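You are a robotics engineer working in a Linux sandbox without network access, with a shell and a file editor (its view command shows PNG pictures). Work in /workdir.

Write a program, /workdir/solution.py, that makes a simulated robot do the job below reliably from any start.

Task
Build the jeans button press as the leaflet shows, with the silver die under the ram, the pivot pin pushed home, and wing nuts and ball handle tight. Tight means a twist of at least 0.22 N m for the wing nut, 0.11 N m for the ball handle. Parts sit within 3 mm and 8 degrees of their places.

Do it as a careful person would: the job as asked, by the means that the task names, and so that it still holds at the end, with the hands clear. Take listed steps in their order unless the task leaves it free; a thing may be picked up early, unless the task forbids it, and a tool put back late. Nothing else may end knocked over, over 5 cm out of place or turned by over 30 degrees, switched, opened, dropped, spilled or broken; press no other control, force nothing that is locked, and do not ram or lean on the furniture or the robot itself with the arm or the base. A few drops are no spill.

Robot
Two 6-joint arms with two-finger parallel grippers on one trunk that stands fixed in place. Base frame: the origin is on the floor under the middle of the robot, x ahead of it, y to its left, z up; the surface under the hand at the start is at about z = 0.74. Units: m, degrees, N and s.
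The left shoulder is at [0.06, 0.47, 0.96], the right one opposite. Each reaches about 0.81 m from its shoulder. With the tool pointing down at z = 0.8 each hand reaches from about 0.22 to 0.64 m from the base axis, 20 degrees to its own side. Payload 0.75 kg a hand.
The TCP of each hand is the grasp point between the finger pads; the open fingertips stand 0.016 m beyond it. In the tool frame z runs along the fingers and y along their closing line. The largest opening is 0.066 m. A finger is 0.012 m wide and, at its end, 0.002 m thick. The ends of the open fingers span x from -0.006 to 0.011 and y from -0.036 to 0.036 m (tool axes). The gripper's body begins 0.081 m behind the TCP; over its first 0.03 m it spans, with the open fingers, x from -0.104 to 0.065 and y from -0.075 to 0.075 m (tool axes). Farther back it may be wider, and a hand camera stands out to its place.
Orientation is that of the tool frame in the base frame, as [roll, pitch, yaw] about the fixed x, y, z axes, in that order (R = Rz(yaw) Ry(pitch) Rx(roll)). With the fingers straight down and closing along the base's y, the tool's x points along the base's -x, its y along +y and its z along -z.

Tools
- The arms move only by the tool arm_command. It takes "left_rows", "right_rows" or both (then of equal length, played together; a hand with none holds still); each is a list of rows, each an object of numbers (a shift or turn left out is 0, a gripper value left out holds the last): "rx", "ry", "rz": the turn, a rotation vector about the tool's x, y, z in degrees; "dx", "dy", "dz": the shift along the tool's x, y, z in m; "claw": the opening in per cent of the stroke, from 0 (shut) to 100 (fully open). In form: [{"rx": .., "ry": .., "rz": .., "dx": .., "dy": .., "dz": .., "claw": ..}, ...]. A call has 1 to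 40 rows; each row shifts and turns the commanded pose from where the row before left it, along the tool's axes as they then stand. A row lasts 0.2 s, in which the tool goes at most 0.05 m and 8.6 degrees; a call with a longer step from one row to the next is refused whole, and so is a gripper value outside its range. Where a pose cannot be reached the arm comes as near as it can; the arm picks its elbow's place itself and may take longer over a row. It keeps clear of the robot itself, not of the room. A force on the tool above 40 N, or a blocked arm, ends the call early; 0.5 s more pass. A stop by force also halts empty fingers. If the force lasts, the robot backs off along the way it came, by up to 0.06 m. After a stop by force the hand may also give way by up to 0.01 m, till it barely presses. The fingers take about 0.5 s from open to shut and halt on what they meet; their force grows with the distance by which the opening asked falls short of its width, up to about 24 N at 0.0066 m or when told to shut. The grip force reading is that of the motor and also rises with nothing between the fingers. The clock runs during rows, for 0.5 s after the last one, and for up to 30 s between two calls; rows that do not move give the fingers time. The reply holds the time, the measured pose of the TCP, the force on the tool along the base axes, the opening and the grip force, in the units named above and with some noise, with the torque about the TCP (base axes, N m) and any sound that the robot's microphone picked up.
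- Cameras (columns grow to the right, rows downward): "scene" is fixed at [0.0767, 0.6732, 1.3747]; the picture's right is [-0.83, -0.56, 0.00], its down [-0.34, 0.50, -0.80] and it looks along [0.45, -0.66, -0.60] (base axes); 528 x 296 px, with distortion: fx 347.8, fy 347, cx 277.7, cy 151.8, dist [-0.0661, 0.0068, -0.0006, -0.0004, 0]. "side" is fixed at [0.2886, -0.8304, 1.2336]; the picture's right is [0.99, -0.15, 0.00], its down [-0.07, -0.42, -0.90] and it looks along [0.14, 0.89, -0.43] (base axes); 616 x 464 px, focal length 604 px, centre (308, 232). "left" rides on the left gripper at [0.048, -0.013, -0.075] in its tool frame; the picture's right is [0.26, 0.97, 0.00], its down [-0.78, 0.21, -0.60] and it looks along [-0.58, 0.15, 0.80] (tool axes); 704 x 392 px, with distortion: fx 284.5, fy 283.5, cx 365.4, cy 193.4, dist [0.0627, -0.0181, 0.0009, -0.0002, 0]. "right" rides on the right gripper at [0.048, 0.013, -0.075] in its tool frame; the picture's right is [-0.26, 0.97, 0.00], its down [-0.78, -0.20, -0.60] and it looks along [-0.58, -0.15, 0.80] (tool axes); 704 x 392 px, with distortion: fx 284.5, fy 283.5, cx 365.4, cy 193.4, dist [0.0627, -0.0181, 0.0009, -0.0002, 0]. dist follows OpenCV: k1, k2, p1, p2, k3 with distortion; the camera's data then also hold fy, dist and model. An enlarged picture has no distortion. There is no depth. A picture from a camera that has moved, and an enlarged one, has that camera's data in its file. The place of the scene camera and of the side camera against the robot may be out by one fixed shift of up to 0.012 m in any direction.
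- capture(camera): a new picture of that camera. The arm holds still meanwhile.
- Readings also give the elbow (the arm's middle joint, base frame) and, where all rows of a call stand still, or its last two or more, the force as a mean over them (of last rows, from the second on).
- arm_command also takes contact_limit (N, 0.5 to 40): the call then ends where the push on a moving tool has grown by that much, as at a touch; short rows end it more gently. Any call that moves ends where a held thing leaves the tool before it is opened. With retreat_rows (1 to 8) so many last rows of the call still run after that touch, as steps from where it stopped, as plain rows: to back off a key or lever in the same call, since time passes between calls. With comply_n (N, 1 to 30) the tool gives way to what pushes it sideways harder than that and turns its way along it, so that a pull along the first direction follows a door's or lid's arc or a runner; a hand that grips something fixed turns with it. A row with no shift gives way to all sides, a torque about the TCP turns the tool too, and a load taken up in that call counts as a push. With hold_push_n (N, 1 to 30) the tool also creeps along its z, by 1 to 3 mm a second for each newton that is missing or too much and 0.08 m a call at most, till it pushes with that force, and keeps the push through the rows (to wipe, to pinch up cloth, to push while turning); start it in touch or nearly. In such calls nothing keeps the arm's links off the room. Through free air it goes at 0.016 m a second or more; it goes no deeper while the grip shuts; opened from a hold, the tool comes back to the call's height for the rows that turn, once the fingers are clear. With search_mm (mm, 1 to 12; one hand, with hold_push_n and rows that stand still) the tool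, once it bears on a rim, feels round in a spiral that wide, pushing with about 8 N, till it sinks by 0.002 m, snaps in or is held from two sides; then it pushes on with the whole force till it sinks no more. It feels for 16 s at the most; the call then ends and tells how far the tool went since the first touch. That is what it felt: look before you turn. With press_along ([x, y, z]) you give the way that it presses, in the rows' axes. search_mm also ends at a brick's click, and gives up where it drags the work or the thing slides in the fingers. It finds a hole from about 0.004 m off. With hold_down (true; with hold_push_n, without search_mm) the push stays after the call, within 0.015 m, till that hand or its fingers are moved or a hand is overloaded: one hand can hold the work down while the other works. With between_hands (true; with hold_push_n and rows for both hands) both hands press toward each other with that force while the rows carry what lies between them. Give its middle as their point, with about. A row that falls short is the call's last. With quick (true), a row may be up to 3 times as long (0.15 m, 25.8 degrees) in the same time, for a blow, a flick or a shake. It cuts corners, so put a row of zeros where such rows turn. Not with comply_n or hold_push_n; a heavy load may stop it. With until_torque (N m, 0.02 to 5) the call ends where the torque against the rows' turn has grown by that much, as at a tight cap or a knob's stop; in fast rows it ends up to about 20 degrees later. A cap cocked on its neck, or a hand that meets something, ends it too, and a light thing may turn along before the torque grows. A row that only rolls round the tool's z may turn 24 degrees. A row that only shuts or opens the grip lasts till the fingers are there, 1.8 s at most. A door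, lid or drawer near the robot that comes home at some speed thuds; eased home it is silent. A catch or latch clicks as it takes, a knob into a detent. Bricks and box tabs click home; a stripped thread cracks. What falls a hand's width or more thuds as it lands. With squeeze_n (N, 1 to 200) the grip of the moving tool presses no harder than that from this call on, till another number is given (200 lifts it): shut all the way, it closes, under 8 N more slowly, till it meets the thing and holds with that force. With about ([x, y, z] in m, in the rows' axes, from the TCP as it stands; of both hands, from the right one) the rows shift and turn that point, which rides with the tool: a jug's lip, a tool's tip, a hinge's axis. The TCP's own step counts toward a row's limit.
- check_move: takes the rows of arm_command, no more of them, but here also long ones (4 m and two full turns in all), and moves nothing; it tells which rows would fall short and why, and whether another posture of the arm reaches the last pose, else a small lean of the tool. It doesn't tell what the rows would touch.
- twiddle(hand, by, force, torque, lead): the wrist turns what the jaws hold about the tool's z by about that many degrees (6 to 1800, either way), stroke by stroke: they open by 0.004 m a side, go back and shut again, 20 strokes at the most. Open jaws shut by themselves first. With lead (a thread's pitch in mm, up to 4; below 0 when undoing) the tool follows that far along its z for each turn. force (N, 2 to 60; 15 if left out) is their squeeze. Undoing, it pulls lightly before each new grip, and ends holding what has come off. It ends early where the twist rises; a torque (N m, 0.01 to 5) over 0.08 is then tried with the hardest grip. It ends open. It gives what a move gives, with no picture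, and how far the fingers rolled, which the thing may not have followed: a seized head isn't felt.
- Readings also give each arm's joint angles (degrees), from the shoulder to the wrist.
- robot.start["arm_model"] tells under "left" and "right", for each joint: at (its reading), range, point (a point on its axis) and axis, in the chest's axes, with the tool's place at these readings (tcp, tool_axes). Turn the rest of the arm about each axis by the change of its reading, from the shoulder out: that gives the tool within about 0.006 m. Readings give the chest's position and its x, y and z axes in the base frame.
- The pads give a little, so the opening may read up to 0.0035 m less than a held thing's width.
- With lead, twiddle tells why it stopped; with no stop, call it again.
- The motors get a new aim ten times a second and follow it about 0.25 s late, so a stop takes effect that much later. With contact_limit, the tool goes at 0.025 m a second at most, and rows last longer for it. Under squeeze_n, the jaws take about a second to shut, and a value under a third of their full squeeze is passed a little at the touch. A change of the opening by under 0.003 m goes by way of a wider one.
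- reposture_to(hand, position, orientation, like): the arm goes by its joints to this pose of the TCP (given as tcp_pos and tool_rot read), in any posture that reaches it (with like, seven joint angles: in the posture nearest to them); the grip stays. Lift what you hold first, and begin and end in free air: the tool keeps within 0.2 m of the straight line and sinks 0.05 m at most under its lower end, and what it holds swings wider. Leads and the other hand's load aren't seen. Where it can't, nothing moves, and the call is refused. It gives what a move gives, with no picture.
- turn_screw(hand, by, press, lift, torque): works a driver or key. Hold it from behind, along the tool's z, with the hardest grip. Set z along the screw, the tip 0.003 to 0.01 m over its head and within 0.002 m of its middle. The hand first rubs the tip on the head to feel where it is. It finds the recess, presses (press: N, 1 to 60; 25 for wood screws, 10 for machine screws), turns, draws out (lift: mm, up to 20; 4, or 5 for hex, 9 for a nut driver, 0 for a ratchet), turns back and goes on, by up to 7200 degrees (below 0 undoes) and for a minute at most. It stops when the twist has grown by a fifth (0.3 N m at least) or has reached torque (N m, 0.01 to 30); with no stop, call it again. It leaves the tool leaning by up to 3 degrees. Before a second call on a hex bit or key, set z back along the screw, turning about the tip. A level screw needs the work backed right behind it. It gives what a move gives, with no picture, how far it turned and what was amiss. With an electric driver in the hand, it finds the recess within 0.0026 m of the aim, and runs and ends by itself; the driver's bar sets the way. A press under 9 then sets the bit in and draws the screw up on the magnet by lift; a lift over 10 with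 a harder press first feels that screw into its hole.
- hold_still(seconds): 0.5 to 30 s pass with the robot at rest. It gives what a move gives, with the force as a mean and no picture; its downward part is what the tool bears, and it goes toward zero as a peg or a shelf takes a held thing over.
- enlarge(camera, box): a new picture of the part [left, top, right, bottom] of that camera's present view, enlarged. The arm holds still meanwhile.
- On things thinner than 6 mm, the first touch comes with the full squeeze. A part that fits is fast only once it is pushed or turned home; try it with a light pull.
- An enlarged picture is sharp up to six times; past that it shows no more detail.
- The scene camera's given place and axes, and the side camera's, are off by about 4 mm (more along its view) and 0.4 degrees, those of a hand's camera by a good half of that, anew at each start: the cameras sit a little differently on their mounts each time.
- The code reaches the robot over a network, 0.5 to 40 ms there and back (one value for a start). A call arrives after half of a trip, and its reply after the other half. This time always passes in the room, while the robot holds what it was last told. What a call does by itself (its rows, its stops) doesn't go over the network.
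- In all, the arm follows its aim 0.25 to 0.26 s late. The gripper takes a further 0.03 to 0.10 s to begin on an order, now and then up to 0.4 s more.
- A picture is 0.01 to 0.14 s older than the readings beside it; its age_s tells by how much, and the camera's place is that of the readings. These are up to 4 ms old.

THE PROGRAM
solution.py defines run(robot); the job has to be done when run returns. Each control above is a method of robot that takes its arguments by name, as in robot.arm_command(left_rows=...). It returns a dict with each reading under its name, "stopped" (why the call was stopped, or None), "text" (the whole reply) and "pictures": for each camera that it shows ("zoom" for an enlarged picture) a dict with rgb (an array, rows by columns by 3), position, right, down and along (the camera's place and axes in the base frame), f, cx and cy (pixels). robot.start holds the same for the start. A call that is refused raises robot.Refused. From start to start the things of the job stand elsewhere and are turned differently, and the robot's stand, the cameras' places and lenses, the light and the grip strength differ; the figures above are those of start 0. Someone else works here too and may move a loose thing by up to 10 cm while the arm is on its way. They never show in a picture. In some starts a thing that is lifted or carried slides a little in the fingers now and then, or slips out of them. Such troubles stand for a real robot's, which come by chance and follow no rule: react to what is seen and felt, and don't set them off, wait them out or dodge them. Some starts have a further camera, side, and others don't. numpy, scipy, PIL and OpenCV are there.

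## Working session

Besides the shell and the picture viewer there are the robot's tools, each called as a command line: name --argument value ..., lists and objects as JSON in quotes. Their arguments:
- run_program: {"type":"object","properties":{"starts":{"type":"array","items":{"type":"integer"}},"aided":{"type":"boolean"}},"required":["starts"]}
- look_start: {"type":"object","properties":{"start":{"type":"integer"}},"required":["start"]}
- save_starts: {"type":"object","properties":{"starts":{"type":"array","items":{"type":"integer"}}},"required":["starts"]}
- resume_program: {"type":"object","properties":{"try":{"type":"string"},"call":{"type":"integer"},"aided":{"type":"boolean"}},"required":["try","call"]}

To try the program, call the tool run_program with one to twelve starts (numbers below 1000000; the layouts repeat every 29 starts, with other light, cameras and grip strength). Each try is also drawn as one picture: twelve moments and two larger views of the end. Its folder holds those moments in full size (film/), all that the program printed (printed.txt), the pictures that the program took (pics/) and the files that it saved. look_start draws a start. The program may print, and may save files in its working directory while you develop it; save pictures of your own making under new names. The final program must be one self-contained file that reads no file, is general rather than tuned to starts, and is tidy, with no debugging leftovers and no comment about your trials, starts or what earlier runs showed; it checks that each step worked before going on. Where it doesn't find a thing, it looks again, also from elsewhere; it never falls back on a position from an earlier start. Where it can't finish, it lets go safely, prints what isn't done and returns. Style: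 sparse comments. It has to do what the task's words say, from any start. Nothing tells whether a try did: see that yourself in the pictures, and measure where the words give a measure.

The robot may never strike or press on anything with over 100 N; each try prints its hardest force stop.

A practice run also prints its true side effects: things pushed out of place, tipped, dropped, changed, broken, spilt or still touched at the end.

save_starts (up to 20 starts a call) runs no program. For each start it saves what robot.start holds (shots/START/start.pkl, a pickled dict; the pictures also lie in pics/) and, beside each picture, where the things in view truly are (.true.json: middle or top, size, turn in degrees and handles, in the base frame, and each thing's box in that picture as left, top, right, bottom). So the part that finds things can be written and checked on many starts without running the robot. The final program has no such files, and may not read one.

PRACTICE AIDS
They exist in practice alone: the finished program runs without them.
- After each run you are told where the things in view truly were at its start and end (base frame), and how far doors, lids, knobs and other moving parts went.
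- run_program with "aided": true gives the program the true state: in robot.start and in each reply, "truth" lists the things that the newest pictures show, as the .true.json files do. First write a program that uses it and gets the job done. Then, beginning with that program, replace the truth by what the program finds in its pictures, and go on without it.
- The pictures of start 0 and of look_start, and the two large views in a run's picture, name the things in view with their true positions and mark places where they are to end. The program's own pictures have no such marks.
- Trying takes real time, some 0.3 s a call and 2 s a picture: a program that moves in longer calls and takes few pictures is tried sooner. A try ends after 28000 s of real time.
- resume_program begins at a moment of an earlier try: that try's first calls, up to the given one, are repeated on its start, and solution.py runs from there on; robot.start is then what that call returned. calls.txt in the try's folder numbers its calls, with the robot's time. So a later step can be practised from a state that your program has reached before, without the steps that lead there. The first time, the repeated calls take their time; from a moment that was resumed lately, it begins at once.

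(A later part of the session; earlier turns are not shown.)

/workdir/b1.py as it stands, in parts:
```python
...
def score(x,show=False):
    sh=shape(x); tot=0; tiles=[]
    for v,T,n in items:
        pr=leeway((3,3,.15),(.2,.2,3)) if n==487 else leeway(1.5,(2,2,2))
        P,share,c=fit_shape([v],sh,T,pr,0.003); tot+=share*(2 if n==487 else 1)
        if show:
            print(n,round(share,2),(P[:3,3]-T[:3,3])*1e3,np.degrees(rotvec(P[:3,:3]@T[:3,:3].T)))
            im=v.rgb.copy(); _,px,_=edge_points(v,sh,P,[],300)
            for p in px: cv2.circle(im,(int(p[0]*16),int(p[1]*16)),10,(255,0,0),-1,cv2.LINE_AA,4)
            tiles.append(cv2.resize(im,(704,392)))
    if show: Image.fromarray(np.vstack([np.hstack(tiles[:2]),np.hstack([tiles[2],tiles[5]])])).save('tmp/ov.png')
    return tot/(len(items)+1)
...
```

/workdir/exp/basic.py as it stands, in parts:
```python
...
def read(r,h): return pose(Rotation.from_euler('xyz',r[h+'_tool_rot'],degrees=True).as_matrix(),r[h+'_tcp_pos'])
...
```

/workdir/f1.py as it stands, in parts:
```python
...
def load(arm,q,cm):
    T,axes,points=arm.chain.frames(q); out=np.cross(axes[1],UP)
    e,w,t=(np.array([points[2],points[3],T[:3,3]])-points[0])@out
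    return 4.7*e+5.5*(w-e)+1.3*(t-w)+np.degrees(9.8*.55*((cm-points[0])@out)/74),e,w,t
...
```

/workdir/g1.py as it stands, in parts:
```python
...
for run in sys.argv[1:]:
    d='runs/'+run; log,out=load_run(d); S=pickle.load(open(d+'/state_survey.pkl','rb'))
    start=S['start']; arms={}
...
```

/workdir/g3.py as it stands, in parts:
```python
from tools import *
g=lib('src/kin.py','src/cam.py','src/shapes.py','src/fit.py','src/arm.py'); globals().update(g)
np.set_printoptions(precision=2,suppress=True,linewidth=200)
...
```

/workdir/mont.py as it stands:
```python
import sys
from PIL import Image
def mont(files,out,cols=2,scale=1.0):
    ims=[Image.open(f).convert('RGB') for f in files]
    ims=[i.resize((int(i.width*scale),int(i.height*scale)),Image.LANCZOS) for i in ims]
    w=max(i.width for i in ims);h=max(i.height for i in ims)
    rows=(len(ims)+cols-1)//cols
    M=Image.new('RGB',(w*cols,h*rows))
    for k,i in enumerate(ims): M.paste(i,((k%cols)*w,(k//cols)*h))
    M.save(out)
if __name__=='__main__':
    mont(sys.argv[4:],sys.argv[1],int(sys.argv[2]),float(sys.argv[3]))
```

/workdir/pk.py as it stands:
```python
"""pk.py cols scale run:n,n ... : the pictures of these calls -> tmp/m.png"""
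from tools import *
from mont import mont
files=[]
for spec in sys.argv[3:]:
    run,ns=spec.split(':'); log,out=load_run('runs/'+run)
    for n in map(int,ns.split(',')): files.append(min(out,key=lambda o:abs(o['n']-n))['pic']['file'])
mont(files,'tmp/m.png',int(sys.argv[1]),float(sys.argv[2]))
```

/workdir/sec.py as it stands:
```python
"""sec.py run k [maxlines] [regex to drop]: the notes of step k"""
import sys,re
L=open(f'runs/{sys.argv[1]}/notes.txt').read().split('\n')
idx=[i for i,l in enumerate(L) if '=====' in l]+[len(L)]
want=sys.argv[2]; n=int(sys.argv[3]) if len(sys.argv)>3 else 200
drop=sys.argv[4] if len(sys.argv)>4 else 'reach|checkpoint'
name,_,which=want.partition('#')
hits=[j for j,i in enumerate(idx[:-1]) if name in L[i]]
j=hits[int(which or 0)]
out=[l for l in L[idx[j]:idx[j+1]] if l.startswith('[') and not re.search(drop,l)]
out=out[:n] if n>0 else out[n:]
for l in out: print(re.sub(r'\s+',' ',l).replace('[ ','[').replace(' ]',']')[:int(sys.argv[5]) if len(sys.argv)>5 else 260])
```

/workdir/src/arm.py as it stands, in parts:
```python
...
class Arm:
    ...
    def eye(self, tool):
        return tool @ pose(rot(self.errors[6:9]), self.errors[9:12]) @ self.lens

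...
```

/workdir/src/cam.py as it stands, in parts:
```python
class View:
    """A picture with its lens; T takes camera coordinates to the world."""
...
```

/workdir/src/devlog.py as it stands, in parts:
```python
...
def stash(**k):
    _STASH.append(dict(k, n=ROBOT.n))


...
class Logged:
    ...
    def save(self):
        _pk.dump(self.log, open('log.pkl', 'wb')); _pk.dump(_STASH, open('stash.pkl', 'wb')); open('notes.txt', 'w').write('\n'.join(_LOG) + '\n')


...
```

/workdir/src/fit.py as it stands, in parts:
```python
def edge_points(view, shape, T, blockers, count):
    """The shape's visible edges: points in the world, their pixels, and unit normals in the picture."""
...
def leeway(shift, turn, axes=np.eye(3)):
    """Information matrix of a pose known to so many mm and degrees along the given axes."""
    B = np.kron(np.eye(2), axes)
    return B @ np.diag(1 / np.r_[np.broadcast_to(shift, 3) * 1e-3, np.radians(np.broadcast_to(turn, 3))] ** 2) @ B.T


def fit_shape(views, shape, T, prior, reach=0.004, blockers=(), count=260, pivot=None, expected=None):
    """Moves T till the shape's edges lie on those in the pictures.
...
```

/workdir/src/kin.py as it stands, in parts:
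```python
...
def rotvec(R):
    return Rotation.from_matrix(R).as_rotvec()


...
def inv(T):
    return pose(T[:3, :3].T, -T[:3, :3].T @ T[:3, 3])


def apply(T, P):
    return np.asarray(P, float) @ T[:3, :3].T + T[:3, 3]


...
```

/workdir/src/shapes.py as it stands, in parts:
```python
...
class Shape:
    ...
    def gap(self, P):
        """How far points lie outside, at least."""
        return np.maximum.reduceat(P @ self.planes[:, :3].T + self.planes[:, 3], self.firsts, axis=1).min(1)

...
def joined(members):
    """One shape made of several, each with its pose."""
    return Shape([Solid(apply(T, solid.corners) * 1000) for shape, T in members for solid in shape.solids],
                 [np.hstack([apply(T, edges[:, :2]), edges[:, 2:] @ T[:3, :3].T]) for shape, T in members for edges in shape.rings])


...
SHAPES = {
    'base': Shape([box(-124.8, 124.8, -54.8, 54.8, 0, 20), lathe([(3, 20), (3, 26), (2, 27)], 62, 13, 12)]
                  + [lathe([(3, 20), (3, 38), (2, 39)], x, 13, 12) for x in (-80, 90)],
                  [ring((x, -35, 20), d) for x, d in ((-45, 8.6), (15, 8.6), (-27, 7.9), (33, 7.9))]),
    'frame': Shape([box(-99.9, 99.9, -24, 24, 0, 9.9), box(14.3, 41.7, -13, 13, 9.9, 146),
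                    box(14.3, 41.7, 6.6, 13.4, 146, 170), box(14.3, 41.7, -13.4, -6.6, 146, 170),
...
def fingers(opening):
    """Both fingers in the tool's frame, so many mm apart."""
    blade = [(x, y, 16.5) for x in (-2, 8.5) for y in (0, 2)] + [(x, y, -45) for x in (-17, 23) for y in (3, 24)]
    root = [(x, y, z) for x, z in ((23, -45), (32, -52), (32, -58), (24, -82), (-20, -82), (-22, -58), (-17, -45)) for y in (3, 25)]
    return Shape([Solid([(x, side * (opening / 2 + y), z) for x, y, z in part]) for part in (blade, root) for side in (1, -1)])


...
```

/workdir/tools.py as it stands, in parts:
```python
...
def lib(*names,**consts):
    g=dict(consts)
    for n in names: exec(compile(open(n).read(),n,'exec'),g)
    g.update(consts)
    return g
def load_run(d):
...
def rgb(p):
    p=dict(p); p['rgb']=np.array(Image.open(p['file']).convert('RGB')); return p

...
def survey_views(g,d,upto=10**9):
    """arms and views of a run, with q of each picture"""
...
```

View /workdir/tmp/m.png

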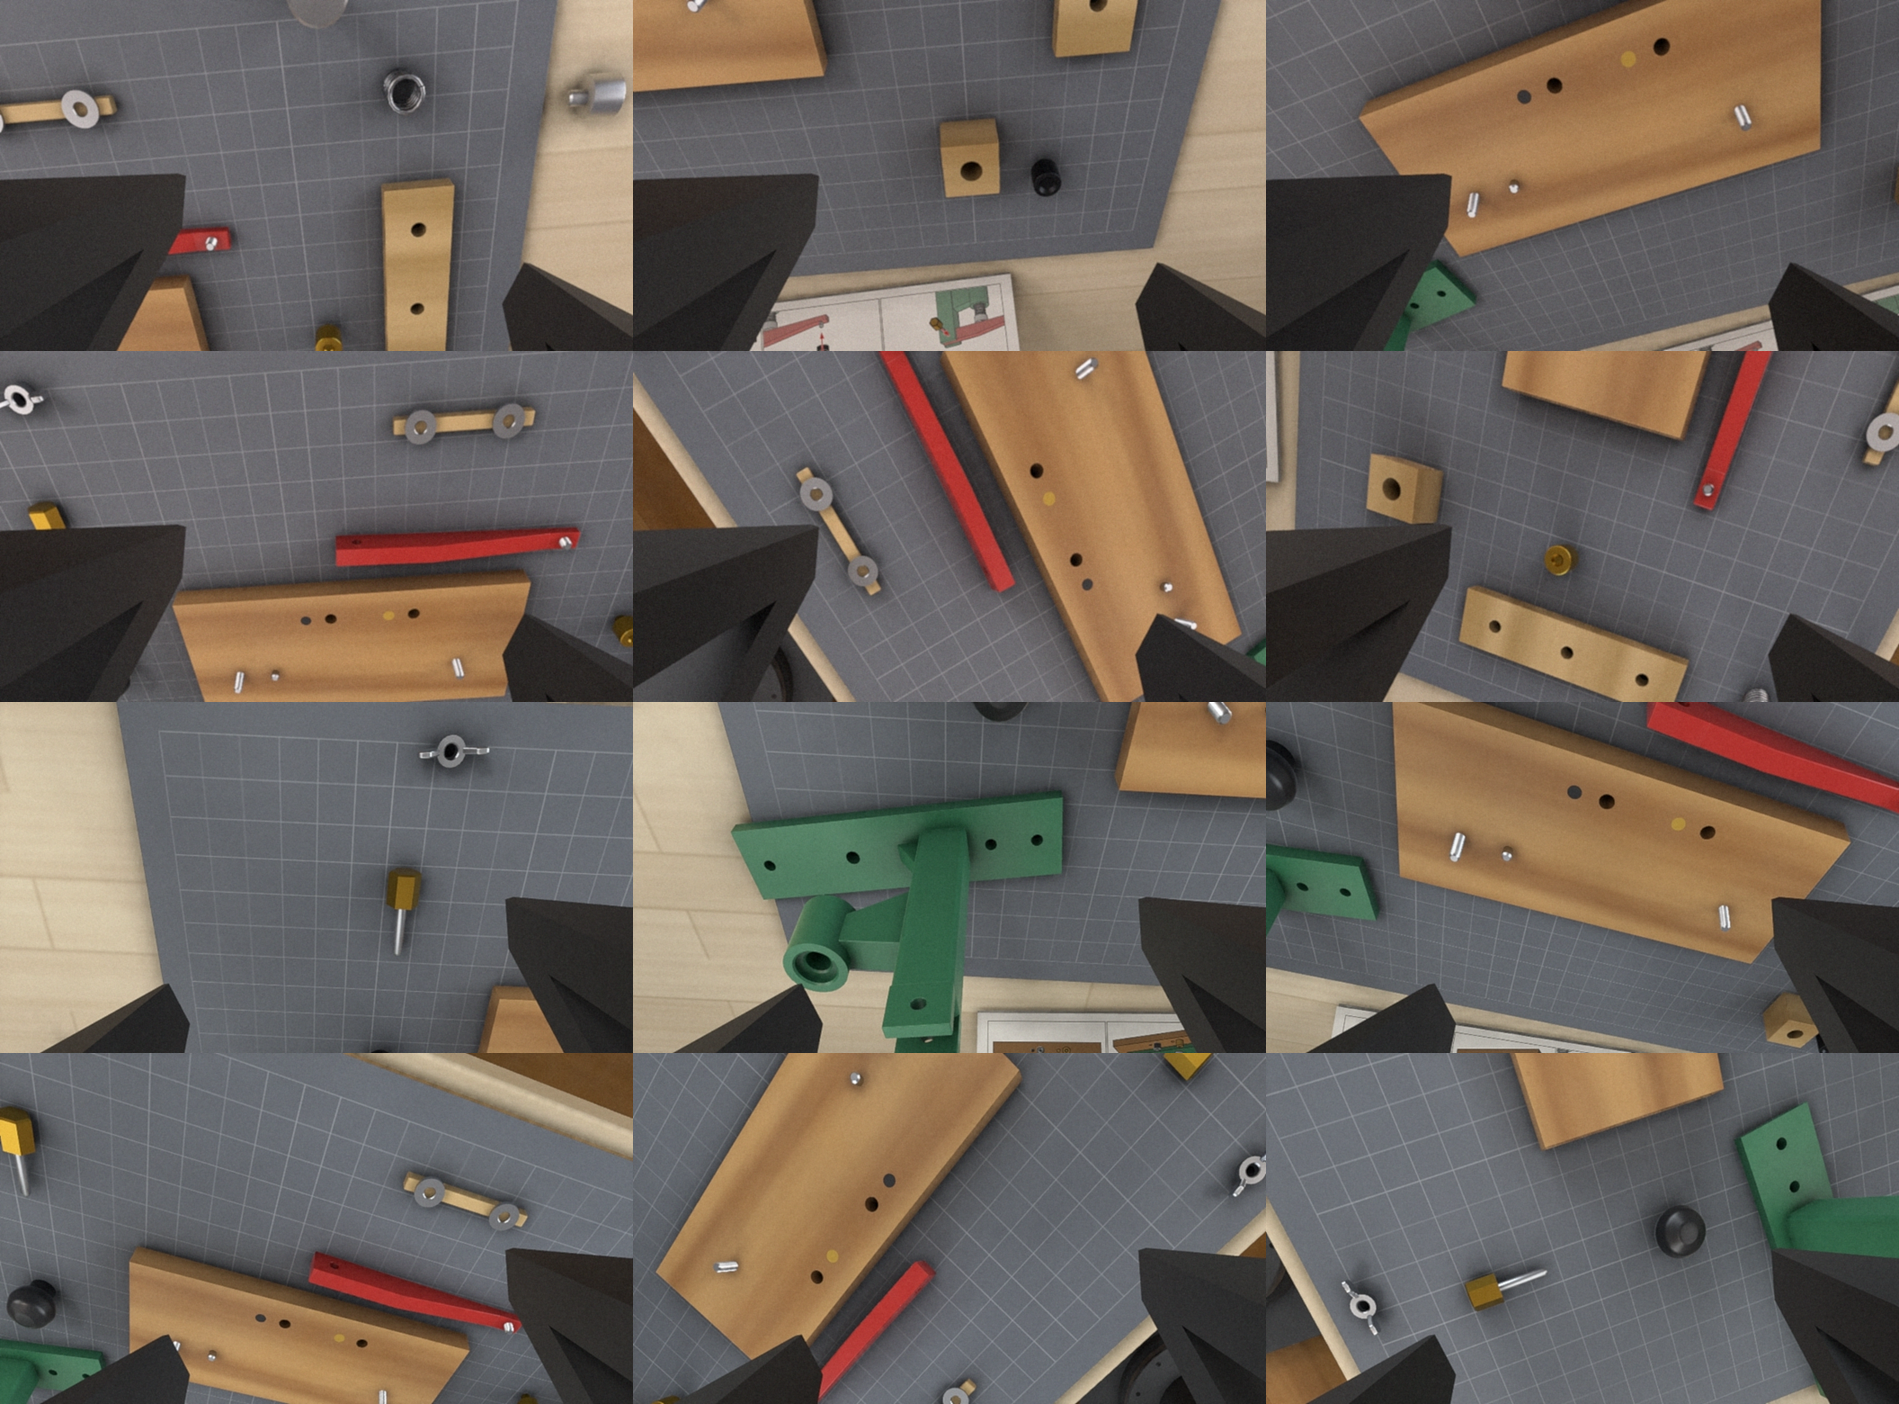

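```bash
cd /workdir && python sec.py 034_start10 'black' 30 'checkpoint|reach' 300; python - <<'E'
import re,glob,numpy as np
rows=[]
for s in (0,1,2,3,4,6,10,12):
    L=open(f'/workdir/runs/034_start{s}/notes.txt').read().split('\n'); cur=''
    for l in L:
        if '=====' in l: cur=l.split('=====')[1].rsplit(' ',1)[0].strip()
        m=re.match(r'\[(\d+)\]\s+aim \[(.*?)\] \[(.*?)\] (\S+) (\d+)',l)
        if m: rows.append((cur,s,int(m[1]),np.array(m[2].split(),float),np.array(m[3].split(),float),float(m[4]),int(m[5])))
import itertools
for k in dict.fromkeys(r[0] for r in rows):
    R=[r for r in rows if r[0]==k]
    print(k,len(R),'share',np.round(np.percentile([r[5] for r in R],[0,10,50,90]),2),'count',np.percentile([r[6] for r in R],[0,50]),'low:',[(r[1],r[2],r[5]) for r in R if r[5]<.56][:6])
E
grep -h -E "^\[[0-9]+\]   fit " runs/034_*/notes.txt | awk '{print $3,$4,$(NF-1)}' | sed 's/ \[.* / /' | sort | awk '{k=$0; sub(/ [^ ]*$/,"",k); a[k]=a[k]" "substr($NF,2,3)} END {for (k in a) print k":"a[k]}'
```

```text
[1440] ===== black die 2.02e+03
[1440] plan black die left ((0, 0, 19.5), (0, 1, 0)) 30 1 0.899 True
[1440] go left 2 [-20.3 51.3 61.4 -30.7 84.2 -53.9]
[1444] fit black die [-1.4 1.3 -1.1] [0. 0.2 0.9] 0.758 197
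[1452] width 16.4 of 18 off [-0.3 0.8 0.4]
[1454] gauge black die [0. -0. 2.] [0.3 -0.9 0.2] 0.873 3
[1454] go left 3 [-52.2 41.6 80.9 19.5 34.6 137.1]
[1457] gauge black die [-0.3 0.1 0.5] [0.1 0.2 0.1] 0.887 3
[1459] aim [-1.8 0.5 0.2] [0.1 -0. -1.7] 0.272 113
[1459] aim base [1.5 3.5 -1.3] [-0. 0. -0.] 0.205 17
[1473] probe 2.8/9.7T 1.1/10.9 1.2/10.8 1.0/9.4 0.4/8.1 0.2/6.7 0.3/4.4 0.6/3.2 0.7/2.2T 1.0/-0.3 0.9/-1.1 1.0/-1.7 0.4/-2.8 met [-0.9 0.6 0.] turn [-0.4 -0.1 0.7]
[1477] press 0.9/6.3 0.3/5.9 0.5/6.0 1.3/5.8 2.6/5.7 turn [0.3 0.2 0.8]
[1478] let go [-1.8 2. -9.3]
[1480] fit black die [1.6 -0.3 0.3] [0.1 0.3 0.1] 0.614 8
[1480] TRUE black die [5.2 -48.6 13.] yaw 178 tilt 0 | base [480. 32. 765.] -87
frame 11 share [0.   0.   0.9  0.99] count [  0. 105.] low: [(3, 64, 0.0), (3, 113, 0.0), (12, 86, 0.0), (12, 134, 0.0), (12, 182, 0.0)]
washer 14 share [0.42 0.54 0.79 0.89] count [307.  407.5] low: [(12, 237, 0.542), (12, 267, 0.535), (12, 295, 0.424)]
wing nut 72 share [0.09 0.59 0.78 0.89] count [290. 528.] low: [(6, 228, 0.541), (12, 333, 0.348), (12, 359, 0.362), (12, 387, 0.382), (12, 554, 0.0919), (12, 580, 0.162)]
silver die 7 share [0.07 0.28 0.63 0.78] count [215. 281.] low: [(2, 342, 0.431), (10, 1388, 0.534), (12, 602, 0.0651)]
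brass die 9 share [0.07 0.51 0.72 0.79] count [224. 344.] low: [(12, 633, 0.0724)]
black die 8 share [0.1  0.22 0.68 0.8 ] count [113. 428.] low: [(10, 1459, 0.272), (12, 668, 0.0998)]
spring 9 share [0.03 0.12 0.73 0.8 ] count [116. 256.] low: [(10, 1495, 0.444), (10, 1527, 0.311), (10, 1578, 0.0345), (12, 700, 0.137)]
ram 6 share [0.12 0.4  0.7  0.79] count [213. 256.] low: [(12, 738, 0.121)]
lever 5 share [0.79 0.8  0.84 0.93] count [ 70. 155.] low: []
pin 12 share [0.66 0.67 0.73 0.79] count [245. 323.] low: []
ball 10 share [0.   0.   0.   0.61] count [0. 0.] low: [(0, 1066, 0.0), (0, 1088, 0.0), (0, 1107, 0.0), (1, 1263, 0.0), (1, 1296, 0.0), (2, 670, 0.0)]
washer: .73 .80 .80 .84 .85 .85 .86 .87 .87 .88 .88 .9 .90 .90 .90 .91 .91 .91 .91 .91 .93 .93 .94 .94 .95 .95 .97 .98 .99
ball: .07 .16 .64 .72 .76 .76 .76 .81 .82 .84 .90
wing nut: .11 .14 .57 .58 .58 .59 .60 .61 .61 .64 .65 .65 .65 .67 .67 .68 .69 .69 .69 .70 .70 .70 .71 .73 .73 .73 .74 .77 .79
brass die: .28 .65 .75 .77 .78 .78 .80 .81 .82 .83 .84 .84 .86 .86 .86 .87
frame: .55 .57 .6 .62 .63 .64 .68 .69 .70 .71 .71 .72 .72 .73 .74 .75 .75 .75 .76 .76 .77 .78 .78 .82
black die: .61 .7 .75 .83 .83 .84 .84 .85 .85 .86 .88 .89 .90 .91 .93 .94
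silver die: .23 .64 .71 .73 .75 .76 .76 .77 .78 .81 .85 .86 .88 .90 .92
pin: .18 .22 .24 .29 .33 .70 .73 .74 .79 .81
ram: .17 .69 .72 .76 .77 .77 .83 .83 .85 .88 .89 .89 .90
spring: .15 .16 .54 .56 .57 .60 .67 .71 .72 .72 .78 .79 .80 .83
lever: .16 .22 .71 .77 .82 .84 .86 .86 .86 .87 .88 .88 .88 .88 .90 .91 .95
```

```bash
cd /workdir && python pk.py 2 1.0 034_start10:1458,1459 034_start3:63,64 034_start12:236,237; python sec.py 034_start12 'frame' 40 'checkpoint|reach|gauge' 200 | cut -c1-200
```

```text
[44] ===== frame 66.1
[44] plan frame right ((28, 0, 134), (1, 0, 0)) -10 -1 8.02 False
[44] go right 1 [38.4 11.8 99. -7.6 61.6 -127.7]
[47] fit frame [1.5 0.5 0.5] [0.3 0.5 0.] 0.751 179
[53] width 27.8 of 27.4 off [-0.5 0.3 1.3]
[55] go right 65 [35.8 32.5 71.4 10. 73.4 99.5]
[68] press 1.2/34.6 0.9/29.5 0.4/24.7 0.6/19.8 0.6/12.6 2.1/10.1 1.0/5.0 0.8/3.5 0.8/3.3 0.9/3.2 0.9/3.2 turn [0.9 -0.4 -1.]
[69] let go [-0. 0.1 -0.]
[71] fit frame [-0. -2. 0.9] [0.2 -0.3 0.9] 0.718 188
[71] plan frame right ((22, 0, 134), (0, 1, 0)) 70 -1 5.24 True
[71] go right 3 [54.5 17.8 132.4 46. -47.4 -26.5]
[74] fit frame [3.4 -0.4 0.8] [0. 0.3 -0.3] 0.764 131
[81] width 26.7 of 26 off [0.5 -0.4 0.6]
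[83] go right 2 [41.6 58.2 43.7 73.2 46.4 -91.]
[86] aim [0. 0. 0.] [0. 0. 0.] 0 0
[86] aim base [0. 0. 0.] [0. 0. 0.] 0 0
[131] probe 2.1/26.2T 1.8/27.7T 1.7/26.7 0.9/25.6 1.1/25.3 1.4/24.5 1.5/21.5 0.2/17.3 0.3/17.1 0.2/16.8 0.3/15.8 0.6/14.7 1.0/14.2 1.3/13.5 1.5/13.1T 0.5/8.7T 0.2/10.4 0.9/9.0 0.7/7.2T 0.8/9.7T 1.3/10
[134] aim [0. 0. 0.] [0. 0. 0.] 0 0
[134] aim base [0. 0. 0.] [0. 0. 0.] 0 0
[179] probe 2.2/16.7T 0.7/16.5T 1.0/17.9T 0.3/20.6T 0.8/25.3T 1.5/21.5T 0.5/22.4T 0.4/23.2T 0.3/23.7T 0.4/24.7T 0.5/25.3T 0.5/25.4T 1.6/20.4T 0.6/20.1T 1.4/20.4 0.7/19.9 0.5/18.1 0.8/13.2 1.9/13.2 2.4
[182] aim [0. 0. 0.] [0. 0. 0.] 0 0
[182] aim base [0. 0. 0.] [0. 0. 0.] 0 0
[210] probe 3.2/16.0T 0.6/15.9T 0.9/14.8T 0.8/14.8T 1.1/16.3T 0.8/24.7T 0.8/27.3T 1.8/29.9T 0.7/33.6T 1.1/44.3T 1.5/40.0T 0.2/38.8T 0.7/38.9T 0.7/39.3T 1.0/39.4 0.7/34.6 0.6/27.7 0.6/20.8 0.3/15.0 0.2
[218] press 2.8/14.6 2.0/9.8 2.0/8.5 2.1/7.0 1.5/6.7 0.5/6.2 1.2/6.2 1.2/6.0 2.8/6.3 turn [0.8 -1.5 -3.4]
[219] let go [-4.3 3.2 -0.2]
[221] fit frame [-1. 1.3 0.2] [-1. -0.1 2.1] 0.571 133
[221] TRUE frame [0.2 -0.1 85.] yaw 0 tilt 0 | base [479. 130. 765.] -89
```

View /workdir/tmp/m.png

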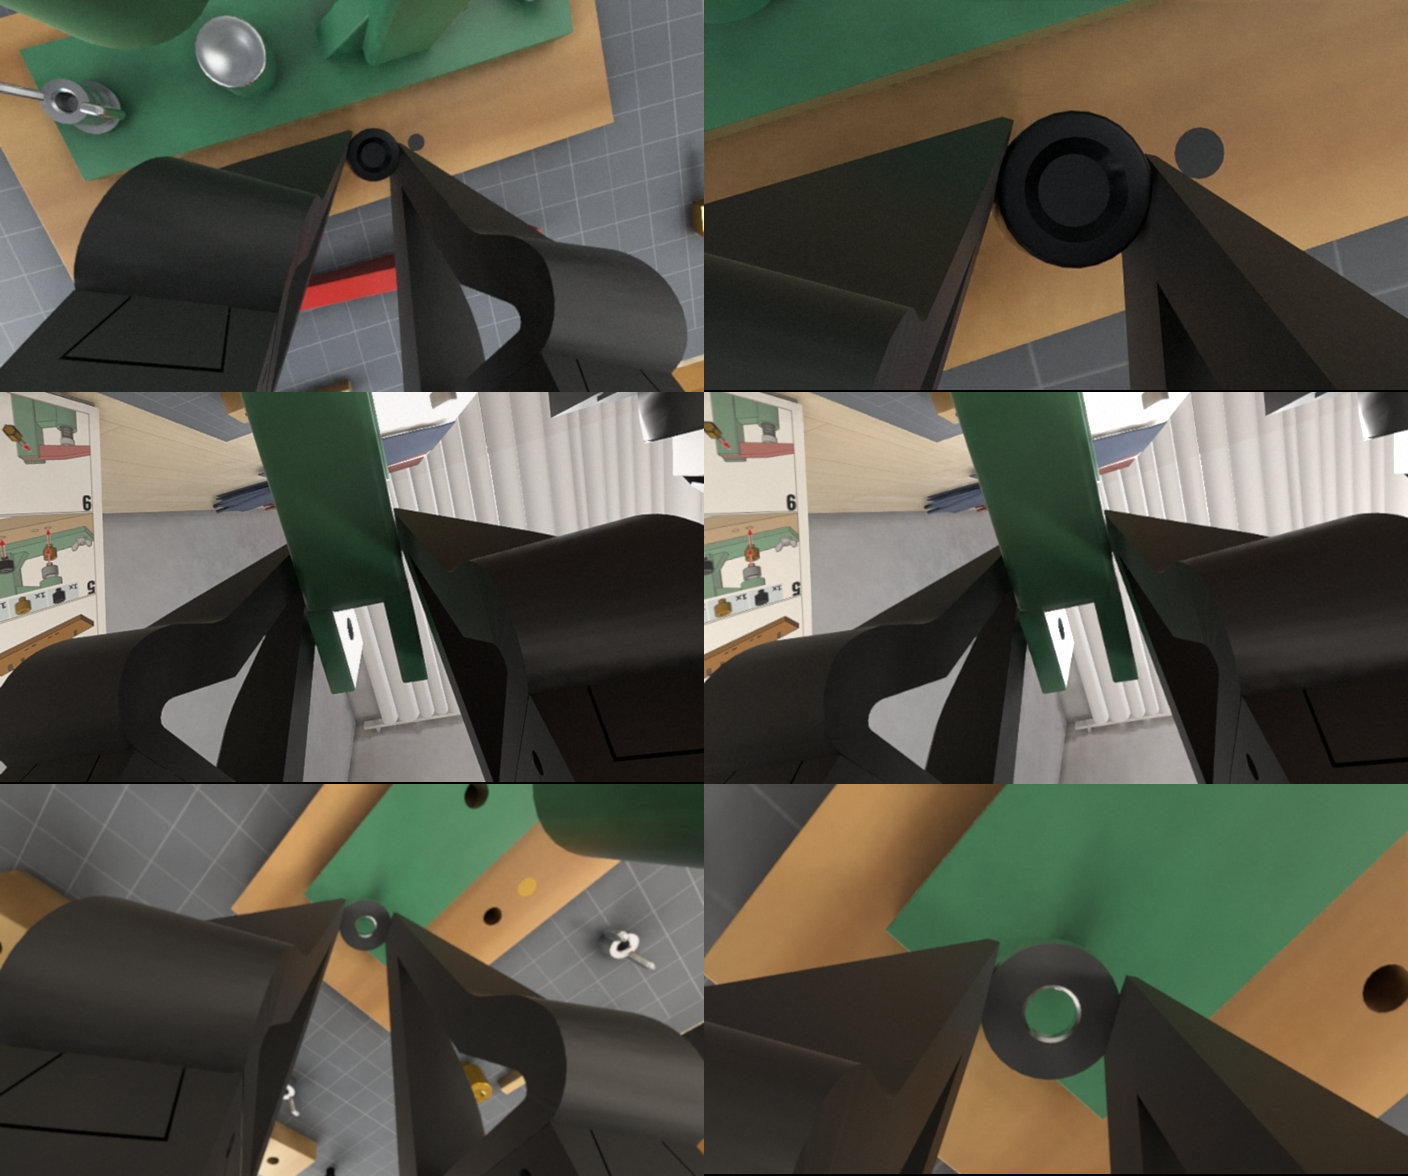

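```bash
cd /workdir && python - <<'E'
from tools import *
import cv2
g=lib('src/kin.py','src/cam.py','src/shapes.py','src/fit.py'); globals().update(g)
d='runs/034_start10'
log,out=load_run(d); S=pickle.load(open(d+'/stash.pkl','rb'))
s=[s for s in S if s['n']==1459][0]
print(s['T0'][:3,3],np.degrees(rotvec(s['T0'][:3,:3])))
st=pickle.load(open(d+'/state_6.pkl','rb'))
for p in st['parts']:
    if p['T'] is not None: print(p['kind'],p['built'],np.round(p['T'][:3,3]*1e3,1),np.round(np.degrees(rotvec(p['T'][:3,:3])),1))
print(s['views'][0][0][:3,3])
v=View(rgb([o for o in out if o['n']==1458][0]['pic'])); v.T=s['views'][0][0]
fr=st['parts'][3]['T']
print(SHAPES['frame'].gap(apply(inv(fr),v.T[None,:3,3])), apply(inv(fr),v.T[:3,3]))
E
```

```text
[0.48493521 0.04340808 0.7484899 ] [ 2.56811898e-02  5.90234614e-01 -8.87944082e+01]
board False [490.  40. 746.] [0. 0. 0.]
holders False [490.  40. 746.] [0. 0. 0.]
base False [486.8  45.2 747.8] [ -0.1   0.6 -87.1]
frame True [500.   41.1 766.9] [  1.   -0.5 -87.6]
washer True [495.7 122.  777.5] [-1.1 -0.6 93.7]
washer True [504.  -40.6 777.2] [   0.9   -0.6 -102.2]
wing nut True [490.  127.4 779.2] [-0.6 -0.5 63.7]
wing nut True [504.5 -39.9 778.6] [  -0.4    0.6 -135.3]
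silver die True [498.5  68.4 766.8] [  -0.4    0.3 -177. ]
brass die True [449.1  85.7 758.8] [  -0.3    0.8 -177. ]
black die False [474. 193. 746.] [  0.   0. -21.]
spring False [421.  350.  745.7] [ 0.  0. 52.]
ram False [625. 334. 746.] [  -0.   -0. -112.]
lever False [392.  38. 746.] [  0.   0. -90.]
pin False [ 411. -150.  754.] [ 69.3 -69.3 -69.3]
ball False [ 580. -358.  740.] [  0.   0. 104.]
[0.45872395 0.04097559 0.8951762 ]
[0.02517115] [-0.0023645  -0.03857115  0.12802292]
```

```bash
cd /workdir && python - <<'E'
from tools import *
import cv2
g=lib('src/kin.py','src/cam.py','src/shapes.py','src/fit.py'); globals().update(g)
d='runs/034_start10'
log,out=load_run(d); S=pickle.load(open(d+'/stash.pkl','rb'))
s=[s for s in S if s['n']==1459][0]
st=pickle.load(open(d+'/state_6.pkl','rb'))
v=View(rgb([o for o in out if o['n']==1458][0]['pic'])); v.T=s['views'][0][0]
im=v.rgb.copy()
base=st['parts'][2]['T']
shape=joined([(SHAPES[p['kind']],inv(base)@p['T']) for p in st['parts'][2:] if (p['built'] or p['kind']=='base') and p['kind']!='wing nut'])
for sh,T,c in ((shape,base,(255,0,0)),(SHAPES['base'],base,(0,0,255))):
    _,px,_=edge_points(v,sh,T,[],500); print(len(px))
    for p in px: cv2.circle(im,(int(p[0]*16),int(p[1]*16)),16,c,-1,cv2.LINE_AA,4)
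Image.fromarray(cv2.resize(im,None,fx=1.6,fy=1.6)).save('tmp/ov.png')
E
```

```text
154
134
```

View /workdir/tmp/ov.png

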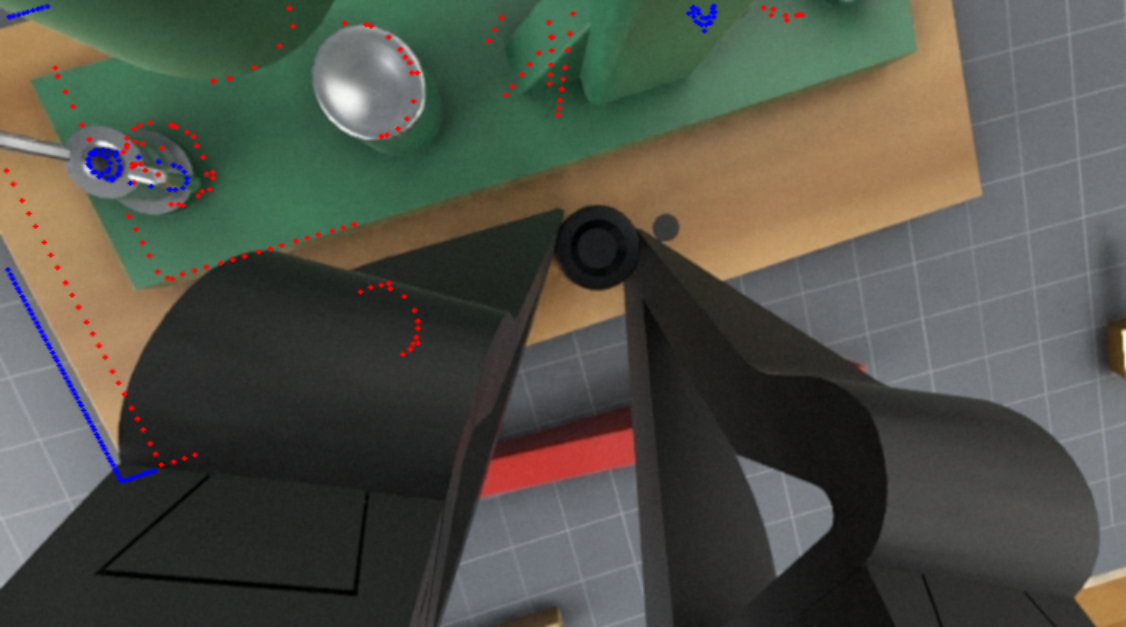

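```bash
cd /workdir && cat > h1.py <<'E'
from tools import *
import cv2
g=lib('src/kin.py','src/cam.py','src/shapes.py','src/fit.py','src/arm.py'); globals().update(g)
st=pickle.load(open('runs/034_start10/state_6.pkl','rb')); R=st['parts'][2]['T'][:3,:3]; print('rigid?',np.round(R@R.T-np.eye(3),3))
tiles=[]
for s in (0,1,2,3,4,6,10,12):
    d=f'runs/034_start{s}'; st=pickle.load(open(d+'/state_survey.pkl','rb'))
    arms,views,_,_=survey_views(g,d,st['n'])
    for a,dd in zip(arms.values(),st['arms']):
        a.errors=dd['errors']; a.lens=dd['lens']; a.bias=dd['bias']
        V=[v for v in views if v.arm is a and v.zoomed]
        im=np.median([v.rgb for v in V],0).astype(np.uint8)
        v=V[0]; v.rgb=im; v.T=a.eye(np.eye(4)); v.blockers=[]
        T,share,c=fit_shape([v],fingers(66),np.eye(4),leeway(3,0.3),0.003,pivot=(0,0,.016))
        print(s,a.side,'cam off',np.round(a.errors[9:12]*1e3,1),np.round(np.degrees(a.errors[6:9]),2),'fingers',np.round((apply(T,(0,0,.016))-(0,0,.016))*1e3,1),round(share,2),c)
        if s in (0,3):
            _,px,_=edge_points(v,fingers(66),np.eye(4),[],900)
            for p in px: cv2.circle(im,(int(p[0]*16),int(p[1]*16)),12,(255,0,0),-1,cv2.LINE_AA,4)
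            tiles.append(im)
Image.fromarray(np.vstack([np.hstack(tiles[i:i+2]) for i in (0,2)])).save('tmp/ov.png')
E
python h1.py
```

```text
rigid? [[-0.012  0.002  0.005]
 [ 0.002 -0.085  0.003]
 [ 0.005  0.003 -0.013]]
0 left cam off [-2.7 -1.4 -0.4] [ 0.22  0.05 -0.17] fingers [ 0.3 -0.4  0.4] 0.9 259
0 right cam off [ 2.6  0.2 -1.1] [-0.03 -0.06  0.06] fingers [ 0.5  0.1 -0.6] 0.8 259
1 left cam off [-0.  -1.7  0.3] [ 0.31 -0.26 -0.17] fingers [ 0.5 -0.4 -1.8] 0.75 259
1 right cam off [-0.5  1.   0.2] [-0.22 -0.18 -0.46] fingers [ 0.9  0.2 -1. ] 0.9 259
2 left cam off [-0.6 -1.2  1.7] [ 0.25 -0.4  -0.07] fingers [ 0.5  0.  -0.2] 0.73 259
2 right cam off [ 1.6 -1.5 -0.8] [-0.01 -0.2  -0.04] fingers [0.1 0.  0.3] 0.76 259
3 left cam off [-1.   0.3  1.5] [ 0.12 -0.23 -0.04] fingers [ 1.2 -0.6 -3.1] 0.76 259
3 right cam off [-0.5 -0.3 -0.9] [0.07 0.08 0.14] fingers [ 0.5  0.3 -2.1] 0.74 259
4 left cam off [-0.7  1.4 -2.1] [ 0.02 -0.5  -0.17] fingers [ 1.5 -0.6 -4.2] 0.82 259
4 right cam off [-2.  -2.  -0.8] [ 0.04 -0.15  0.18] fingers [ 0.8  0.1 -2.1] 0.91 259
6 left cam off [-2.  -1.8 -1.3] [ 0.2  -0.11  0.21] fingers [ 0.4 -0.2 -0. ] 0.74 259
6 right cam off [ 2.2  0.5 -0.4] [-0.21 -0.03 -0.17] fingers [ 0.4  0.3 -0.9] 0.73 259
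10 left cam off [ 2.9 -2.1 -1.2] [ 0.15  0.01 -0.01] fingers [ 0.4 -0.3 -0.1] 0.76 259
10 right cam off [ 2.6 -2.5 -0. ] [-0.08 -0.21  0.06] fingers [ 0.4  0.3 -0.4] 0.74 259
12 left cam off [-1.8  1.  -2.5] [-0.03 -0.12  0.14] fingers [ 1.3 -0.6 -2.9] 0.79 259
12 right cam off [-1.4 -1.7  1.8] [-0.08 -0.07  0.38] fingers [-0.5  0.   2.8] 0.75 259
```

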